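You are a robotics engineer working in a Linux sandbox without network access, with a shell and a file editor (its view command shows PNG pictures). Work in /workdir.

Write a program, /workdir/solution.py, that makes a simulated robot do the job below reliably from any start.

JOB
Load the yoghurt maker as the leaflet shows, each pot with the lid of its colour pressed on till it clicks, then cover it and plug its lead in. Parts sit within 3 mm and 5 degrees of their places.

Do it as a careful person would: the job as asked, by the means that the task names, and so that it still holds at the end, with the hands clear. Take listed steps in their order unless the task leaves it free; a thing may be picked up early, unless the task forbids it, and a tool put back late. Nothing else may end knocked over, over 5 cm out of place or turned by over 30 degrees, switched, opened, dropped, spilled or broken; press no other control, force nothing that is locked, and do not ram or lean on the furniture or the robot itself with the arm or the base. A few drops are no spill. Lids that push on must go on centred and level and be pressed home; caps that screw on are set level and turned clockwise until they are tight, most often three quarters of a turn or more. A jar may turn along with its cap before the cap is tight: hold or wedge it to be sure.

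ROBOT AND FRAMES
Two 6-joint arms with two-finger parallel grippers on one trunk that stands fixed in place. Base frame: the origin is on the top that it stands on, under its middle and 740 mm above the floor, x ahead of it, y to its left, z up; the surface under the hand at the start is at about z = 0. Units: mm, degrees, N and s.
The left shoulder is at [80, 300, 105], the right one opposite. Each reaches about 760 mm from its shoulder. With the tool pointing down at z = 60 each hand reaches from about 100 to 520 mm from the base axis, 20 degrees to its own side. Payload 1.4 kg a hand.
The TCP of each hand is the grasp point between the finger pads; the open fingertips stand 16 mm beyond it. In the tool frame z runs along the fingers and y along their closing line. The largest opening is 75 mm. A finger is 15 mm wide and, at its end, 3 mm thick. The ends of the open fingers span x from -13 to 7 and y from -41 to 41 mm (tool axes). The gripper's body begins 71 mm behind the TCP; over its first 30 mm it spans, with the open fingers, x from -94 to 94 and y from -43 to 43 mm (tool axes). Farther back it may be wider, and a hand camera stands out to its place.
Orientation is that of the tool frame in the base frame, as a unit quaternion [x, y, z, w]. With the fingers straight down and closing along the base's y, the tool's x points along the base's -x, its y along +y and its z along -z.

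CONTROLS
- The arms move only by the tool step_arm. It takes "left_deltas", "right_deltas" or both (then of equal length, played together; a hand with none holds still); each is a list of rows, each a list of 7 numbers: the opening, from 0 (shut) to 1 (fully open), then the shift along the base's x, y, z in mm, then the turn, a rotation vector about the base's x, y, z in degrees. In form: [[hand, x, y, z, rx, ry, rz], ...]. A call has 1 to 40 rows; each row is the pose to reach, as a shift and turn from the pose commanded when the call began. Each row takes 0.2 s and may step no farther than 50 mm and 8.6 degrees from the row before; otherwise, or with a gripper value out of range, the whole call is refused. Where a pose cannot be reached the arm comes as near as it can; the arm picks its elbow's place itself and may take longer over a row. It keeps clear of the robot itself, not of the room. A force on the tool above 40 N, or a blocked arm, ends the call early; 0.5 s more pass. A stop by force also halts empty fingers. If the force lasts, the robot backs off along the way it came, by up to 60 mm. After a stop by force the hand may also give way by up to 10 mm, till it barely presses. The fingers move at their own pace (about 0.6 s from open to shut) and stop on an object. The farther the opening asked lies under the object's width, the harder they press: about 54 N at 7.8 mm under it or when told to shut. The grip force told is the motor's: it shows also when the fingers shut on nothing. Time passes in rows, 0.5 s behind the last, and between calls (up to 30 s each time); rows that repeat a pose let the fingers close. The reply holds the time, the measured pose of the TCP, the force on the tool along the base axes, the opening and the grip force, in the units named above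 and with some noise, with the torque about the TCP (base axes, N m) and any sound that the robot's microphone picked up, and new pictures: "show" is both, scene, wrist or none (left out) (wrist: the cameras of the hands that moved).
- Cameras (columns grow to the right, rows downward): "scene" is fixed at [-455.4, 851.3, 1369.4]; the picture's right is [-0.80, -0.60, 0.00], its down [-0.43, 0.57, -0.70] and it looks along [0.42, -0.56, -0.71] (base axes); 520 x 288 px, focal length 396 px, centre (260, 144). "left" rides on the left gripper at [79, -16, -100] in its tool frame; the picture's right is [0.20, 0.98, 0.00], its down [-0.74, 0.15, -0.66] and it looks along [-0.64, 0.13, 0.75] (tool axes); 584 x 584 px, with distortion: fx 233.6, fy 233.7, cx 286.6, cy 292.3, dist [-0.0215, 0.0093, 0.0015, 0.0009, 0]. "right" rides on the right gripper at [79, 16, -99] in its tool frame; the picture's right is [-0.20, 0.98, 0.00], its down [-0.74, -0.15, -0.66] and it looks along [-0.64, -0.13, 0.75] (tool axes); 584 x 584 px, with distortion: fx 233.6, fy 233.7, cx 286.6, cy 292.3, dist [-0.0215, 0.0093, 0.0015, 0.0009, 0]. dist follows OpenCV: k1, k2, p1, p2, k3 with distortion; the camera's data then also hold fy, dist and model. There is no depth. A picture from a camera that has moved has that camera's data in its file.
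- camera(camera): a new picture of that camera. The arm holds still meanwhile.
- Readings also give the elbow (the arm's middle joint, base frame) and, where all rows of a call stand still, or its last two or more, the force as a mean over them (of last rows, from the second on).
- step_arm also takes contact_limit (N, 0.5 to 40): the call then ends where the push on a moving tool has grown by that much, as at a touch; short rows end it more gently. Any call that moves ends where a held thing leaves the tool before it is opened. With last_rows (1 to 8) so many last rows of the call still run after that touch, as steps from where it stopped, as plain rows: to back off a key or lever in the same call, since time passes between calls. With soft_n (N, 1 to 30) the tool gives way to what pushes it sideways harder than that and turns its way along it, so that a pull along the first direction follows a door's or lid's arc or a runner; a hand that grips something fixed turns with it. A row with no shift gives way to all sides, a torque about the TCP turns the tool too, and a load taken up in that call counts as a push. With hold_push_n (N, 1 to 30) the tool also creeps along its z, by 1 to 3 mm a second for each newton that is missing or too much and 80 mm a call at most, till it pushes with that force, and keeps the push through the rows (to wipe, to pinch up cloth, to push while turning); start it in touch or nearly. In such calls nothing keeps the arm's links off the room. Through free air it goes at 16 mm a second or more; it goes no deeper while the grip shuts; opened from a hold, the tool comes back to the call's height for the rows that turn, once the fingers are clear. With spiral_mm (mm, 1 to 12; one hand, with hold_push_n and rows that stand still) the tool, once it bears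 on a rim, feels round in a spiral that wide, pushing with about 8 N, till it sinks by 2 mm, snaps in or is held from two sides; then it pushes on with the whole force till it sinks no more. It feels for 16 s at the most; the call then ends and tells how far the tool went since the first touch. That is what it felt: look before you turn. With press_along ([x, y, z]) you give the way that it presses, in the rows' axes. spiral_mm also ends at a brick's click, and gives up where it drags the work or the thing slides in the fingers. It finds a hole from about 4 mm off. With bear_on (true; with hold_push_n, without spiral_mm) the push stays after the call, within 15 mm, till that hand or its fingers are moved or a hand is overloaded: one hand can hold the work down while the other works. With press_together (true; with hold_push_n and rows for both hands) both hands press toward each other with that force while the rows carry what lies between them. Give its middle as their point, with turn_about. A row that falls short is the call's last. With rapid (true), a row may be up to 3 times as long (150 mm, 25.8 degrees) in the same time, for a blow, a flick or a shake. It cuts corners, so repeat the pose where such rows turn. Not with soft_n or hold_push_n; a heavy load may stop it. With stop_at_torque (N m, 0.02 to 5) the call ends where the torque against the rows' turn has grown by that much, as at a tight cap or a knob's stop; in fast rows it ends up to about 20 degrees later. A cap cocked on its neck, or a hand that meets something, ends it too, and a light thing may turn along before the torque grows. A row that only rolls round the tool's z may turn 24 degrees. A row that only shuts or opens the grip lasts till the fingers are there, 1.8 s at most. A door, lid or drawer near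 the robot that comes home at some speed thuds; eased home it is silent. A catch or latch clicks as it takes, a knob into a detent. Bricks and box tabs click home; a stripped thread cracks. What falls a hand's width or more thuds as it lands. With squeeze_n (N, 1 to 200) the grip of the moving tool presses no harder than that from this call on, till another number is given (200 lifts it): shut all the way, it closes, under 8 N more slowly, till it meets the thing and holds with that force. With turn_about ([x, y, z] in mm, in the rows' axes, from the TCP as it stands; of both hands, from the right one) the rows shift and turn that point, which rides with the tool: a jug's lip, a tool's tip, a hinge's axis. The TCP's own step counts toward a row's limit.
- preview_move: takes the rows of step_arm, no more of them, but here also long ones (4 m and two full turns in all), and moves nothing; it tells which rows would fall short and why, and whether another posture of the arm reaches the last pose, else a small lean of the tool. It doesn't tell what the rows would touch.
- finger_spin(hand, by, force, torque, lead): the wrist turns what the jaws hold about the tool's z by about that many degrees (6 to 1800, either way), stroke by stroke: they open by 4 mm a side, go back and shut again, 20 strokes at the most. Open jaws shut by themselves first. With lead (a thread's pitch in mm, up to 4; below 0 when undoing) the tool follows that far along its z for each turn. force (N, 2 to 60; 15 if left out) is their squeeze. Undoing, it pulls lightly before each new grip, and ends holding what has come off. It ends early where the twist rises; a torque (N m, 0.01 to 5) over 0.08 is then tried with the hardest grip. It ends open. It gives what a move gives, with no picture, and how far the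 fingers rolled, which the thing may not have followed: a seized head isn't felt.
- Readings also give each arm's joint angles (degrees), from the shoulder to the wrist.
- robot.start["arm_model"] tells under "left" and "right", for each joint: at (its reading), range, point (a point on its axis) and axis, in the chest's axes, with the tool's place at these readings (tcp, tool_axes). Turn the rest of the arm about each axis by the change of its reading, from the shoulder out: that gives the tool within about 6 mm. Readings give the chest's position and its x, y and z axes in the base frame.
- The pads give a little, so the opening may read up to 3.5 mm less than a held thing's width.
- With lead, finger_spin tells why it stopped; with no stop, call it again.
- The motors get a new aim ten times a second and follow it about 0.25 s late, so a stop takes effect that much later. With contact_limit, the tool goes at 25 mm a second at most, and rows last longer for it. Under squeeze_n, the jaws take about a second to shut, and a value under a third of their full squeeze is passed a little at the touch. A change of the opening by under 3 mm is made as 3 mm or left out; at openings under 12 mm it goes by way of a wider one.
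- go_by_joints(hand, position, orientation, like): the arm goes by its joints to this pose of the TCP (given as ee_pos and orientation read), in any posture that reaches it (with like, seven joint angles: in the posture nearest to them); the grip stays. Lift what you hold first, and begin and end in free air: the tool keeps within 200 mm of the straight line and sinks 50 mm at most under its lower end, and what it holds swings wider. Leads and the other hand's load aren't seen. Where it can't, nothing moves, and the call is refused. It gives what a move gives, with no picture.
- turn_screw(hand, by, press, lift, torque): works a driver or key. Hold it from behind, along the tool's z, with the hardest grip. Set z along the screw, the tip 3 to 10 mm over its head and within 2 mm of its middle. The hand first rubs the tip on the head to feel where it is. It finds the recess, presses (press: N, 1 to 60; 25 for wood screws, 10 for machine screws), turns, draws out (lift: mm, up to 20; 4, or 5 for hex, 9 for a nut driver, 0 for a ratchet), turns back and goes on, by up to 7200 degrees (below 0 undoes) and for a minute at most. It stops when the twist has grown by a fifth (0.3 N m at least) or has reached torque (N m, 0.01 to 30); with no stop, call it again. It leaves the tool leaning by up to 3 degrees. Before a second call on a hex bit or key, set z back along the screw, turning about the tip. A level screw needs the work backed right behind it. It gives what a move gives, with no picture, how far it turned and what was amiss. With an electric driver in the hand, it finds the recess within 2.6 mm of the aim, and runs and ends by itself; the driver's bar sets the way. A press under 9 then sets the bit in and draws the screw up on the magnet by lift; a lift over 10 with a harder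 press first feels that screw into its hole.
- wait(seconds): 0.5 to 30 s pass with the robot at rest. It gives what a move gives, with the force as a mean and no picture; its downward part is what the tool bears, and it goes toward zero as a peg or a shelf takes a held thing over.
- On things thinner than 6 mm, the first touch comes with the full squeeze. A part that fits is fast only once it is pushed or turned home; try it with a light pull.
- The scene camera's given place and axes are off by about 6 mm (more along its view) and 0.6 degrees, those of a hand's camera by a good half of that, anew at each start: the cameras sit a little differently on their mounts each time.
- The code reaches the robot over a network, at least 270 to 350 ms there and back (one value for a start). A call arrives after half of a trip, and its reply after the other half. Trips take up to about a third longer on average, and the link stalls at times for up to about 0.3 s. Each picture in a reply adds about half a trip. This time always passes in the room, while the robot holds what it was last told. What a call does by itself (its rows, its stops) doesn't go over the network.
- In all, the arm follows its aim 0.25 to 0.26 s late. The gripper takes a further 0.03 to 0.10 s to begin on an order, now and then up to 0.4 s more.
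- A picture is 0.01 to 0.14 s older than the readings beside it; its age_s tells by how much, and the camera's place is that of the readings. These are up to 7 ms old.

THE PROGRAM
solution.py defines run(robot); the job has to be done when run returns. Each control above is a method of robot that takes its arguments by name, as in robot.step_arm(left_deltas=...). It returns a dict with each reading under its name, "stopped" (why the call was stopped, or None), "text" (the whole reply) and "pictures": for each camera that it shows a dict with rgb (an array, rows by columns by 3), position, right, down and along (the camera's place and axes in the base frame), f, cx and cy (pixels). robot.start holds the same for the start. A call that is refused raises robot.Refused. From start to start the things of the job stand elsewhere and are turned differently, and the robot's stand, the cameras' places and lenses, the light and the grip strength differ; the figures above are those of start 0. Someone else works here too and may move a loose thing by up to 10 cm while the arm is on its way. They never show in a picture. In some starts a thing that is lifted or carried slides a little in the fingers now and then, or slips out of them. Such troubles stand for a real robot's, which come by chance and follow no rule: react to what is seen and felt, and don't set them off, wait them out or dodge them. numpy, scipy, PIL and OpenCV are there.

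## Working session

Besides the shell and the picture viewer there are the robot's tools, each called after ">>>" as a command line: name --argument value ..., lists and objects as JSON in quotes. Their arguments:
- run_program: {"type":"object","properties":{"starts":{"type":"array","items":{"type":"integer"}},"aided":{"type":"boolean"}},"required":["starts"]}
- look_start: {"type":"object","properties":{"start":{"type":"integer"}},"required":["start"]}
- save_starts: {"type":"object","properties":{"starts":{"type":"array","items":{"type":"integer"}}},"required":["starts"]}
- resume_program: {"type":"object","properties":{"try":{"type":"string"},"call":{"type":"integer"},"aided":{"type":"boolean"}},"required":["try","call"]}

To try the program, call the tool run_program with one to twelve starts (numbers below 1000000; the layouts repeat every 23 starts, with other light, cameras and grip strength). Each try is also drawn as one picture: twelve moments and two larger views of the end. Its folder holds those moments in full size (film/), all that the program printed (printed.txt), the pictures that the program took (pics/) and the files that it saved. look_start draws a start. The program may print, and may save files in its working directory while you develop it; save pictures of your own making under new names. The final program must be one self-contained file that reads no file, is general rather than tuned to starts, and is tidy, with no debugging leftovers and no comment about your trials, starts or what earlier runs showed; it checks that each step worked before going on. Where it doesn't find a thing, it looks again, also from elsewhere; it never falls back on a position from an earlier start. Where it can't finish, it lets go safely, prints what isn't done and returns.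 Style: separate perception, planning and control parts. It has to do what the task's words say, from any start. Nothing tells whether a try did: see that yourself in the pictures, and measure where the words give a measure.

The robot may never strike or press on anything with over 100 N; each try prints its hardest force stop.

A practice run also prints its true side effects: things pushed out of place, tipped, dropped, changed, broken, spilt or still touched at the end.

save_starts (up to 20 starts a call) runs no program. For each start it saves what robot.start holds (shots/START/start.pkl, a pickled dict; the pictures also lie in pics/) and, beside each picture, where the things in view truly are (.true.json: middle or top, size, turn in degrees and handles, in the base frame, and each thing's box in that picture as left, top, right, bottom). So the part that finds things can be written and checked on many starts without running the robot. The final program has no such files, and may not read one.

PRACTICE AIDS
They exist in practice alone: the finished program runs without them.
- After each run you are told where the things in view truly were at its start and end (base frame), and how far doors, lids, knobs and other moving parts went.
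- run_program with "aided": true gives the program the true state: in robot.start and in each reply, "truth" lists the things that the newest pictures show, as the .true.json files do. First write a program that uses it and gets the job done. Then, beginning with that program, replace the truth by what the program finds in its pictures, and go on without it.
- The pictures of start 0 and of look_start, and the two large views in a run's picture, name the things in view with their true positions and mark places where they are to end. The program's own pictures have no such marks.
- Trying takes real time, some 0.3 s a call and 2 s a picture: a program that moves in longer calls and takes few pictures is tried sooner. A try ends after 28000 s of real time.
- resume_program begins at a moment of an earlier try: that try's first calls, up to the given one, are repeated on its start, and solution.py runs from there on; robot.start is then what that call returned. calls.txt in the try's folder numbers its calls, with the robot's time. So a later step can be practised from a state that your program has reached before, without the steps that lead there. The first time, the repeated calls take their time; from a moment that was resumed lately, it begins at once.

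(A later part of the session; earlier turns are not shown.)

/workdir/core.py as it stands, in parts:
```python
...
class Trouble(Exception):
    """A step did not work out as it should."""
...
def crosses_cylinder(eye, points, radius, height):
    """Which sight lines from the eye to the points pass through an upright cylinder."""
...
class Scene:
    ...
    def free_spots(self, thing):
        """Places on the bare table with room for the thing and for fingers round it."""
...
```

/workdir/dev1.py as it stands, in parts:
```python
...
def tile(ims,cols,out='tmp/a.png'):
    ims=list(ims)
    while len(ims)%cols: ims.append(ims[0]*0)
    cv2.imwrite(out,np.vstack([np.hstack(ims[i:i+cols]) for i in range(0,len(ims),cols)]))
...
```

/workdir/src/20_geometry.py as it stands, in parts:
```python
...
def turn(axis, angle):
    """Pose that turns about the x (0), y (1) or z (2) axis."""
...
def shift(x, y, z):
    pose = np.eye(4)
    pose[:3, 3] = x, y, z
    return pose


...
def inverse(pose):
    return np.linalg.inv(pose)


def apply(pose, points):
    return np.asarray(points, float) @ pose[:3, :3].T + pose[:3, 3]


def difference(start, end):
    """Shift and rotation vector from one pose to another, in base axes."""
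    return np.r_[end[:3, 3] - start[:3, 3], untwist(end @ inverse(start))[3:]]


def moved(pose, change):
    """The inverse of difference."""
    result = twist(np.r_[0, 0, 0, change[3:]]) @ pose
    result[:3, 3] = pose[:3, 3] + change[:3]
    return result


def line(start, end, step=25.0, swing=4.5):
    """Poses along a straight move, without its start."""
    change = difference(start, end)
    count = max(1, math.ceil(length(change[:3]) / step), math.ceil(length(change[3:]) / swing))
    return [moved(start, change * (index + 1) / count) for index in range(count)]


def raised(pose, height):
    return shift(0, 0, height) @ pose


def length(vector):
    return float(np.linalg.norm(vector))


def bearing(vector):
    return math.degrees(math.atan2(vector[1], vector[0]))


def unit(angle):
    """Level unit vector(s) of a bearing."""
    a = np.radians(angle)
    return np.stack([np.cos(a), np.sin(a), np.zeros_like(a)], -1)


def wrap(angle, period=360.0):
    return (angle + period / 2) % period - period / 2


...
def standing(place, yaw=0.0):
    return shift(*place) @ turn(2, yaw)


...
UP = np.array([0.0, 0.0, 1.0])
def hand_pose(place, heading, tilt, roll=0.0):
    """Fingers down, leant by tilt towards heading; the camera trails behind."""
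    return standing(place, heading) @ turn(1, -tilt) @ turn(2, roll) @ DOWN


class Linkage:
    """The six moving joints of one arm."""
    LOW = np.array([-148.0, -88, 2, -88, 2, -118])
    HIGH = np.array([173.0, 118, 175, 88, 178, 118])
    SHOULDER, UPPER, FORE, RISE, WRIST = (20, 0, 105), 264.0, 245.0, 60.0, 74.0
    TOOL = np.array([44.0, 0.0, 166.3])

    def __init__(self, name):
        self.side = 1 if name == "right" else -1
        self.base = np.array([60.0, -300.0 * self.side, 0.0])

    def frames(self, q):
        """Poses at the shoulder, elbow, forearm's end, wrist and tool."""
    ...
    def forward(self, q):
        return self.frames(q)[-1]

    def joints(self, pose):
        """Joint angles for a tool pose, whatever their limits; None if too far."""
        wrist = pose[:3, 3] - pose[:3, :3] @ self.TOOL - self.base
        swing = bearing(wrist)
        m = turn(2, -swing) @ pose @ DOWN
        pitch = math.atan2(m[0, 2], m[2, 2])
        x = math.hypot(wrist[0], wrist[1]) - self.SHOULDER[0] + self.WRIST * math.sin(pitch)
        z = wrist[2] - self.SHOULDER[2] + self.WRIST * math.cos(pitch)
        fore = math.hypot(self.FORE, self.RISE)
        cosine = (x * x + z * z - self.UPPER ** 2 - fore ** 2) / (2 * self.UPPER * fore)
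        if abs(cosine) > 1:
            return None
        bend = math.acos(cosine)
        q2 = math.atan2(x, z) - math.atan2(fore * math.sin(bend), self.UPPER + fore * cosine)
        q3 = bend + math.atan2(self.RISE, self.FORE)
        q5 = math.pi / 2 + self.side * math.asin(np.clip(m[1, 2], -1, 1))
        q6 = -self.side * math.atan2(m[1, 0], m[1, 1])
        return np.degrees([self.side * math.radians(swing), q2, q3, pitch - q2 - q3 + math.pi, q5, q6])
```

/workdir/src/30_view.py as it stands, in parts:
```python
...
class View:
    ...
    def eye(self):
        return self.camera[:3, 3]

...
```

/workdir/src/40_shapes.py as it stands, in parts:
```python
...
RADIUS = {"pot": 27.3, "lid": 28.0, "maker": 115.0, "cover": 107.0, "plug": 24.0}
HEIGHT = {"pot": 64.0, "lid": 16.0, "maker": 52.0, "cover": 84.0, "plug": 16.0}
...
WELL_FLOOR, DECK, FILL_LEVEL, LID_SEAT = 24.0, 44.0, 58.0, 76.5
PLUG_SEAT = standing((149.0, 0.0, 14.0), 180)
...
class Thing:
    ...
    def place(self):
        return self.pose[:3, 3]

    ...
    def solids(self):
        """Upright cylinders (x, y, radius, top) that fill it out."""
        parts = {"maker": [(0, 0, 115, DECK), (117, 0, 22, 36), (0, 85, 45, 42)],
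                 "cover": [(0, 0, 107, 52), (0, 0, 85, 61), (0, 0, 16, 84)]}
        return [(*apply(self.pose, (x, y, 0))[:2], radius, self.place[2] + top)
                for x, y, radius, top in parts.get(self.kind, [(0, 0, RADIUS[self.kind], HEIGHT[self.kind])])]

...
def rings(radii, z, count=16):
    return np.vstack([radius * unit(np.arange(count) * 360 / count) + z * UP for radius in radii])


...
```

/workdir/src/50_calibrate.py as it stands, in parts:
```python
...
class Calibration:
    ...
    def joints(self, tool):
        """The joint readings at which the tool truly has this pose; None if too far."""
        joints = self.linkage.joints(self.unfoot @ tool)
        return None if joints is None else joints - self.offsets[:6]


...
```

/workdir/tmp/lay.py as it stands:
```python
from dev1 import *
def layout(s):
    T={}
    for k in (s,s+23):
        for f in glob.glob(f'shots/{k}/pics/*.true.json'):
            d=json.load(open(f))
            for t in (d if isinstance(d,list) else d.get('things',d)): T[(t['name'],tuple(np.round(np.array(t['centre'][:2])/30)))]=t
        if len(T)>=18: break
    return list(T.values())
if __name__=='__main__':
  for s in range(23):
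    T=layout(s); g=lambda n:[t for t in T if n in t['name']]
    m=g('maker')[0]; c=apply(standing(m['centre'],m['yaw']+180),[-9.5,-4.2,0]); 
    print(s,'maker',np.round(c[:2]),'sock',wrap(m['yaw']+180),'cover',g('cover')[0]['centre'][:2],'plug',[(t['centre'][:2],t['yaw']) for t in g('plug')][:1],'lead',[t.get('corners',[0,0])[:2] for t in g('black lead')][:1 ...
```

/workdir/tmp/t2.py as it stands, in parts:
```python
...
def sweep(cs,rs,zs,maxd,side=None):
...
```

```bash
cd /workdir && python3 - <<'E'
p='src/20_geometry.py'; s=open(p).read()
s=s.replace('LOW = np.array([-148.0, -88, 2, -88, 2, -118])','LOW = np.array([-148.0, -88, 15, -88, 2, -118])')
s=s.replace('''    SHOULDER, UPPER''','''    STIFFNESS = np.array([170, 200, 200, 16, 14, 8.7])      # N m per radian
    SHOULDER, UPPER''',1)
s=s.replace('''"""Joint angles for a tool pose, whatever their limits; None if too far."""''','''"""Joint angles for a tool pose, whatever their limits; with a straight elbow if it is too far."""''')
s=s.replace('''        cosine = (x * x + z * z - self.UPPER ** 2 - fore ** 2) / (2 * self.UPPER * fore)
        if abs(cosine) > 1:
            return None
''','''        cosine = np.clip((x * x + z * z - self.UPPER ** 2 - fore ** 2) / (2 * self.UPPER * fore), -1, 1)
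''')
s=s.rstrip()+'''

    def room(self, q):
        """How far the joints are from their nearest limit."""
        return min((q - self.LOW).min(), (self.HIGH - q).min())

    def give(self, q, force):
        """How far the motors have to lead the soft joints for the tool to exert a force."""
        tool = self.forward(q)[:3, 3]
        levers = np.array([self.forward(q + step)[:3, 3] - tool for step in np.degrees(np.eye(6) / 1000)])
        return np.degrees(levers @ force / self.STIFFNESS)


'''
s=s.replace('''def raised(pose, height):''','''def sweep(centre, start, end, step=30.0, swing=5.5):
    """Poses along a move that swings round an upright axis, without its start."""
    first, last = bearing(start[:3, 3] - centre), bearing(end[:3, 3] - centre)
    local = inverse(standing(centre, first)) @ start
    change = difference(local, inverse(standing(centre, last)) @ end)
    travel = length(change[:3]) + math.radians(abs(last - first)) * length(local[:2, 3])
    count = max(1, math.ceil(travel / step), math.ceil((length(change[3:]) + abs(last - first)) / swing))
    return [standing(centre, first + (last - first) * part) @ moved(local, change * part)
            for part in np.arange(1, count + 1) / count]


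def raised(pose, height):''',1)
s=s.replace('''def bearing(vector):''','''def apart(one, other):
    """Level distance between two places."""
    return math.hypot(one[0] - other[0], one[1] - other[1])


def bearing(vector):''',1)
open(p,'w').write(s)
p='src/50_calibrate.py'; s=open(p).read()
s=s.replace('''        """The joint readings at which the tool truly has this pose; None if too far."""
        joints = self.linkage.joints(self.unfoot @ tool)
        return None if joints is None else joints - self.offsets[:6]
''','''        """The joint readings at which the tool truly has this pose."""
        return self.linkage.joints(self.unfoot @ tool) - self.offsets[:6]

    def room(self, tool):
        """How far the joints stay from their limits in this pose; below zero if it is out of reach."""
        true = self.linkage.joints(self.unfoot @ tool)
        return min(self.linkage.room(true - self.offsets[:6]), true[2] - self.linkage.LOW[2])
''')
open(p,'w').write(s)
p='src/40_shapes.py'; s=open(p).read()
s=s.replace('''parts = {"maker": [(0, 0, 115, DECK), (117, 0, 22, 36), (0, 85, 45, 42)],
                 "cover": [(0, 0, 107, 52), (0, 0, 85, 61), (0, 0, 16, 84)]}''','''parts = {"maker": [(0, 0, 115, 48), (117, 0, 20, 36), (0, 85, 45, 42)],
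                 "cover": [(0, 0, 107, 52), (0, 0, 85, 61), (0, 0, 16, 84)], "plug": [(0, 0, 14, 16)]}''')
open(p,'w').write(s)
E
cat > src/60_room.py <<'E'
# =============================================================================
# Planning: the room that a hand needs
# =============================================================================

FIXTURES = [(0, 0, 55, 900), (60, 300, 66, 220), (60, -300, 66, 220)]   # the mast and the arms' feet
JOINT_MARGIN, LEAST_GAP = 4.0, 1.5


def hand_balls(arm, opening):
    """Balls (x, y, z, radius) in the tool frame that trace the fingers, the body, the wrist and the camera."""
    z = np.arange(16.0, -72, -8)
    far, near, thick = (np.interp(z, (-71, -57, -40, -27, -14, 1.6, 16), sizes) for sizes in (
        (-62, -56, -44, -36, -27, -16.6, -6.5), (11, 11, 10.4, 9.7, 9, 7.7, 6.5), (21.5, 21.5, 15, 10.5, 6, 4.4, 2.5)))
    fingers = [np.c_[x, side * (opening / 2 + y), z, 0 * z]
               for x in (far, (far + near) / 2, near) for y in (0 * z, thick) for side in (1, -1)]
    body = list(product((-94, -42, 11), (-43, 0, 43), (-71, -101), (0,)))
    camera = (*apply(arm.calibration.mount, (0, 0, -8)), 21)
    return np.vstack(fingers + [body, (-44, 0, -135, 35), (-44, 0, -175, 35), camera])


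def load_balls(load):
    """Points round the foot of a held thing, in the tool frame."""
    if load is None:
        return np.zeros((0, 4))
    return np.c_[apply(load.pose, rings((RADIUS[load.kind],), 0)), np.zeros(16)]


def gaps(poses, balls, solids):
    """For each upright cylinder, how near the balls come to it in these tool poses."""
    solids = np.array(solids, float)
    if not len(poses) or not len(balls):
        return np.full(len(solids), np.inf)
    points = np.vstack([apply(pose, balls[:, :3]) for pose in poses])[:, None]
    aside = np.hypot(points[..., 0] - solids[:, 0], points[..., 1] - solids[:, 1]) - solids[:, 2]
    above = points[..., 2] - solids[:, 3]
    distance = np.where((aside > 0) & (above > 0), np.hypot(aside, above), np.maximum(aside, above))
    return (distance - np.tile(balls[:, 3], len(poses))[:, None]).min(0)


@dataclass
class Shaft:
    """The way up from a working pose to the height of travel."""
    pose: np.ndarray
    offsets: np.ndarray     # shifts of the pose, by growing height
    cost: float = 0.0

    def at(self, height):
        x, y = (np.interp(height, self.offsets[:, 2], self.offsets[:, axis]) for axis in (0, 1))
        return shift(x, y, height) @ self.pose

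    @property
    def height(self):
        return self.offsets[-1, 2]

    @property
    def top(self):
        return self.at(self.height)

    def between(self, start, end):
        """Poses from one height to another."""
        return [self.at(height) for height in np.linspace(start, end, 2 + int(abs(end - start) / 20))]


def shaft_over(arm, pose, balls, ceiling, margin=JOINT_MARGIN):
    """Straight up till all balls are over the ceiling, but drawn in where the reach ends. None if there is no way."""
    rise = max(0.0, ceiling - (apply(pose, balls[:, :3])[:, 2] - balls[:, 3]).min())
    inward = unit(bearing(arm.linkage.base - pose[:3, 3]))
    offsets, pull = [], 0.0
    for height in np.linspace(0, rise, 1 + math.ceil(rise / 12)):
        while arm.calibration.room(shift(*(height * UP + pull * inward)) @ pose) < margin:
            pull += 4
            if pull > 1.4 * height:
                return None
        offsets.append(height * UP + pull * inward)
    return Shaft(pose, np.array(offsets))


def stance(arm, swing, radius, z, tilt):
    """A pose that faces away from the arm's foot."""
    return hand_pose(arm.linkage.base + radius * unit(swing) + z * UP, swing, tilt)


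class Space:
    """Finds free ways for a hand among the things of a scene."""

    def __init__(self, scene):
        self.scene = scene

    @property
    def ceiling(self):
        """The height over which hands and loads travel."""
        return max([118.0] + [solid[3] + 22 for solid in self.scene.solids()])

    def best_shaft(self, arm, choices, opening, without=(), load=None, floor=0.0):
        """Of (cost, pose) choices, the shaft that costs least once tight spots count too; None if all are blocked."""
        hand, carried, ceiling = hand_balls(arm, opening), load_balls(load), self.ceiling
        solids = self.scene.solids(without) + FIXTURES + [(0, 0, 9999, floor)]
        best = None
        for cost, pose in sorted(choices, key=lambda choice: choice[0]):
            if best and cost >= best.cost:
                break
            shaft = shaft_over(arm, pose, np.vstack([hand, carried]), ceiling)
            if shaft is None:
                continue
            poses = [shift(*offset) @ pose for offset in shaft.offsets]
            drawn_in = [pose for pose, offset in zip(poses, shaft.offsets) if offset[:2].any()]
            free = np.minimum(gaps(poses, hand, solids), gaps(drawn_in, carried, solids) - 4)
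            if free.min() >= LEAST_GAP:
                shaft.cost = (cost + 3 * (np.maximum(1 - free / 12, 0) ** 2).sum() + length(shaft.offsets[-1, :2]) / 40
                              + max(0.0, 1 - arm.calibration.room(pose) / 20) * 2)
                best = min(best or shaft, shaft, key=lambda shaft: shaft.cost)
        return best

    def way_up(self, arm, balls):
        """From where the tool is to the height of travel."""
        shaft = shaft_over(arm, arm.tool, balls, self.ceiling, min(1.0, arm.calibration.room(arm.tool)))
        return shaft.between(0, shaft.height) if shaft else line(arm.tool, raised(arm.tool, 80))

    def route(self, arm, end, opening, load=None):
        """Up, round the arm's foot at a radius where nothing is in the way, and on to a pose at the height of travel."""
        balls = np.vstack([hand_balls(arm, opening), load_balls(load)])
        base, up = arm.linkage.base, self.way_up(arm, balls)
        start = up[-1]

        def at_radius(pose, radius):
            return shift(*(unit(bearing(pose[:3, 3] - base)) * (radius - apart(pose[:3, 3], base)))) @ pose

        def by_radius(radius):
            stops = [start, at_radius(start, radius), at_radius(end, radius), end]
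            return [pose for one, other in zip(stops, stops[1:]) for pose in sweep(base, one, other)]

        first, last = arm.calibration.joints(start), arm.calibration.joints(end)
        by_joints = [arm.calibration.tool(q) for q in np.linspace(first, last, 2 + int(np.abs(last - first).max() / 4))]
        paths = [by_radius(radius) for radius in (min(apart(start[:3, 3], base), apart(end[:3, 3], base), 450), 300, 210)]
        if apart(start[:3, 3], end[:3, 3]) < 80:
            paths.insert(0, sweep(base, start, end))
        solids = self.scene.solids() + FIXTURES
        needed = np.minimum(gaps([start, end], balls, solids), 12) - 3
        for path in paths + [by_joints]:
            if min(map(arm.calibration.room, path)) > -2 and (gaps(path, balls, solids) > needed).all():
                return up + [start] + path
        raise Trouble(f"the {arm.name} hand finds no free way")


E
cat > src/65_plan.py <<'E'
# =============================================================================
# Planning: grips and moves
# =============================================================================

@dataclass
class Grip:
    height: float       # over the thing's foot
    width: float
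    approach: float     # the opening on the way to it
    release: float      # the opening that lets it go
    fitting_tilt: float  # the most that the hand may lean when it fits the thing into the maker


GRIPS = {"pot": Grip(39, 53.3, 75, 64, 35), "lid": Grip(12.5, 54.4, 75, 66, 45), "cover": Grip(77, 31, 60, 55, 45),
         "plug": Grip(10, 18.9, 45, 40, 5), "maker": Grip(36, 20.7, 40, 40, 10)}
TILTS = (15, 10, 20, 5, 25, 0, 30, 35, 40, 45, 50, 55, 60, 64, 68, 72, 76)
WEB = 36.0              # from the maker's middle to the wall between two wells
PLUG_FORCE = 30.0


def grip_pose(kind, tilt):
    """The tool in the frame of a thing that it grips, heading along x. A level hand holds by its very tips."""
    level = max(0.0, tilt - 55) / 20
    return hand_pose((GRIPS[kind].height + 4 * level) * UP, 0, tilt) @ shift(0, 0, -9 - 4 * level)


def tilt_cost(tilt):
    return abs(tilt - 14) / 10


@dataclass
class Move:
    """What to do with a thing next: "fit" it into the maker, "stage" it nearer, or "drag" it into reach."""
    action: str
    arm: object
    thing: Thing
    pick: Shaft
    goal: np.ndarray
    cost: float


def cheapest(moves):
    return min(filter(None, moves), key=lambda move: move.cost, default=None)


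class Planner(Space):
    """Chooses arms, grips and places."""

    def __init__(self, scene, arms):
        super().__init__(scene)
        self.arms = arms

    def nearest_arm(self, place):
        return min(self.arms, key=lambda arm: apart(arm.linkage.base, place))

    def site(self, arm, place, grip, opening, **options):
        """The best shaft to a round thing's place, from any side."""
        outward = bearing(place - arm.linkage.base)
        choices = [(abs(aside) / 45, standing(place, outward + aside) @ grip) for aside in range(-90, 91, 15)]
        return self.best_shaft(arm, choices, opening, **options)

    def drop_site(self, arm, load, place, without=()):
        """The best shaft down which a held thing, posed in the tool frame, gets to a place."""
        return self.site(arm, place, inverse(load.pose), GRIPS[load.kind].release, load=load, without=without)

    def carry(self, action, arm, thing, goal, original=None):
        """The best way for one arm to take a thing to a goal in one grip, or None."""
        best = None
        for tilt in TILTS:
            if action == "fit" and tilt > GRIPS[thing.kind].fitting_tilt or best and tilt_cost(tilt) >= best.cost:
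                continue
            grip = grip_pose(thing.kind, tilt)
            pick = self.site(arm, thing.place, grip, GRIPS[thing.kind].approach, without=[original], floor=thing.place[2])
            drop = pick and self.drop_site(arm, replace(thing, pose=inverse(grip)), goal, [thing, original])
            if drop:
                best = cheapest([best, Move(action, arm, thing, pick, goal, tilt_cost(tilt) + pick.cost + drop.cost)])
        return best

    def spots(self, thing, arm):
        """Free places, the handiest for this arm and for the one at the maker first."""
        fitter = self.nearest_arm(self.scene.maker.place)

        def cost(spot):
            ranges = [apart(spot, one.linkage.base) for one in (arm, fitter)]
            return (sum(max(0, 260 - far) * 3 + max(0, far - 330) for far in ranges)
                    + 3 * max(0.0, 170 - length(spot)) + 0.2 * apart(spot, thing.place))

        spread = []
        for spot in sorted(self.scene.free_spots(thing), key=cost):
            if len(spread) < 12 and all(apart(spot, other) > 40 for other in spread):
                spread.append(spot)
        return spread

    def staging(self, arm, thing, goal):
        """A move to a free place from which the thing can be fitted."""
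        fitter = self.nearest_arm(self.scene.maker.place)
        if not self.carry("stage", arm, thing, thing.place):
            return None
        for spot in self.spots(thing, arm):
            move = self.carry("stage", arm, thing, spot)
            if move and self.carry("fit", fitter, replace(thing, pose=standing(spot)), goal, thing):
                return move
        return None

    def dragging(self, thing):
        """A move that draws a lid nearer under the shut fingertips, with the camera out to one side."""
        arm = self.nearest_arm(thing.place)
        outward, far = bearing(thing.place - arm.linkage.base), apart(thing.place, arm.linkage.base)
        tip = thing.place + HEIGHT["lid"] * UP - 10 * unit(outward)
        choices = [(tilt / 10, hand_pose(tip, outward, tilt, roll) @ shift(0, 0, -20))
                   for tilt in (45, 52, 58, 64, 70) for roll in (90, -90)]
        pick = self.best_shaft(arm, choices, 0, without=[thing])
        if pick is None or far < 400:
            return None
        goal = thing.place - np.clip(far - 570, 50, 120) * unit(outward)
        path = line(pick.pose, shift(*(goal - thing.place)) @ pick.pose, 10)
        free = np.array([gaps([pose], hand_balls(arm, 0), self.scene.solids([thing])).min() > 5 for pose in path])
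        share = np.cumprod(free).mean()
        return Move("drag", arm, thing, pick, thing.place + share * (goal - thing.place), pick.cost) if share > 0.25 else None

    def next_move(self, tasks):
        """The best move for any of several (thing, goal) pairs, and the pair's goal."""
        fitter = self.nearest_arm(self.scene.maker.place)
        tasks = sorted(tasks, key=lambda task: apart(task[0].place, fitter.linkage.base))
        move = cheapest(self.carry("fit", fitter, thing, goal) for thing, goal in tasks)
        for thing, goal in tasks:
            move = move or cheapest(self.staging(arm, thing, goal) for arm in self.arms)
        return move or cheapest(self.dragging(thing) for thing, _ in tasks if thing.kind == "lid")

    def plugging(self, plug, maker, without=()):
        """The best grip for taking the plug to the socket of a maker in this pose and pushing it home, or None.

        The hand heads towards the lead, so that its camera looks down on the socket.
        """
        seat = maker @ PLUG_SEAT
        tail, anchor = apply(seat, (-70, 0, 0)), apply(plug.pose, (-450, 0, 0))
        if crosses_cylinder(anchor - maker[:3, 3], tail[None] - maker[:3, 3], RADIUS["maker"] + 10, 99).any():
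            return None
        strain = max(0.0, apart(tail, anchor) - 420) / 15 + (wrap(bearing(seat[:, 0]) - bearing(plug.pose[:, 0])) / 90) ** 2
        moves = []
        for arm, tilt in product(self.arms, (0, 3, GRIPS["plug"].fitting_tilt)):
            grip = turn(2, 180) @ grip_pose("plug", tilt)
            joints = arm.calibration.joints(seat @ grip)
            room = min(arm.linkage.room(joints + arm.linkage.give(joints, PLUG_FORCE * seat[:3, 0])),
                       *(arm.calibration.room(seat @ shift(*offset) @ grip) for offset in ((0, 0, 0), (-30, 0, 25))))
            pick = room > 1 and self.best_shaft(arm, [(0.0, plug.pose @ grip)], GRIPS["plug"].approach, without,
                                                floor=plug.place[2])
            if pick:
                cost = strain + pick.cost + tilt / 10 + 2 * max(0.0, 1 - room / 10)
                moves.append(Move("fit", arm, plug, pick, seat[:3, 3], cost))
        return cheapest(moves)

    def maker_turn(self, plug):
        """By how much to turn the maker for the plug to reach its socket; not at all if that will do."""
        options = [(move.cost + abs(angle) / 90 + 2 * bool(angle), angle) for angle in range(-180, 181, 10)
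                   for move in [self.plugging(plug, self.scene.maker.pose @ turn(2, angle), self.scene.loose)] if move]
        if not options:
            raise Trouble("there is no way to get the plug into the socket")
        return min(options)[1]

    def stroke(self, angle):
        """A grip on a wall between two wells by which the empty maker can be turned that far."""
        maker = self.scene.maker
        arm, choices = self.nearest_arm(maker.place), []
        for wall, side, tilt in product(range(0, 360, 60), (90, -90), (0, 5, 10)):
            grip = turn(2, wall) @ standing((WEB, 0, 0), side) @ grip_pose("maker", tilt)
            end = maker.pose @ turn(2, angle) @ grip
            if shaft_over(arm, end, hand_balls(arm, 40), self.ceiling):
                choices.append((tilt / 10 + 2 * max(0.0, 1 - arm.calibration.room(end) / 20), maker.pose @ grip))
        pick = self.best_shaft(arm, choices, GRIPS["maker"].approach, without=[maker])
        if pick is None:
            raise Trouble("there is no way to take hold of the maker")
        return Move("turn", arm, maker, pick, maker.place, pick.cost)

    def lookout(self, place, arm=None):
        """An arm, and a pose from which its camera has a near look at a place."""
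        arm = arm or self.nearest_arm(place)
        radius = float(np.clip(apart(place, arm.linkage.base) - 70, 190, 560))
        tilt = np.interp(radius, (300, 560), (15, 48))
        return arm, stance(arm, bearing(place - arm.linkage.base), radius, self.ceiling + 60, tilt)


E
git -C /workdir status >/dev/null 2>&1 || echo nogit; cat tmp/lay.py | head -5 >/dev/null; ./py - <<'E'
import sys; sys.path.insert(0,'tmp')
from lay import *
for s in range(23):
    T=layout(s); print(s,len(T),sum('yoghurt pot' in t['name'] for t in T),sum('lid' in t['name'] for t in T),sorted({t['name'] for t in T if 'pot' not in t['name']}) if s<2 else '',end='; ')
E
```

```text
nogit
0 16 7 7 ['clear cover', 'yoghurt maker']; 1 16 7 7 ['clear cover', 'yoghurt maker']; 2 16 7 7 ; 3 16 7 7 ; 4 16 7 7 ; 5 17 7 7 ; 6 17 7 7 ; 7 17 7 7 ; 8 17 7 6 ; 9 16 7 7 ; 10 17 7 7 ; 11 17 7 7 ; 12 16 7 7 ; 13 16 7 7 ; 14 16 7 7 ; 15 16 7 7 ; 16 18 7 7 ; 17 16 7 7 ; 18 16 7 7 ; 19 16 7 7 ; 20 16 7 7 ; 21 16 7 7 ; 22 16 6 7 ; 
```

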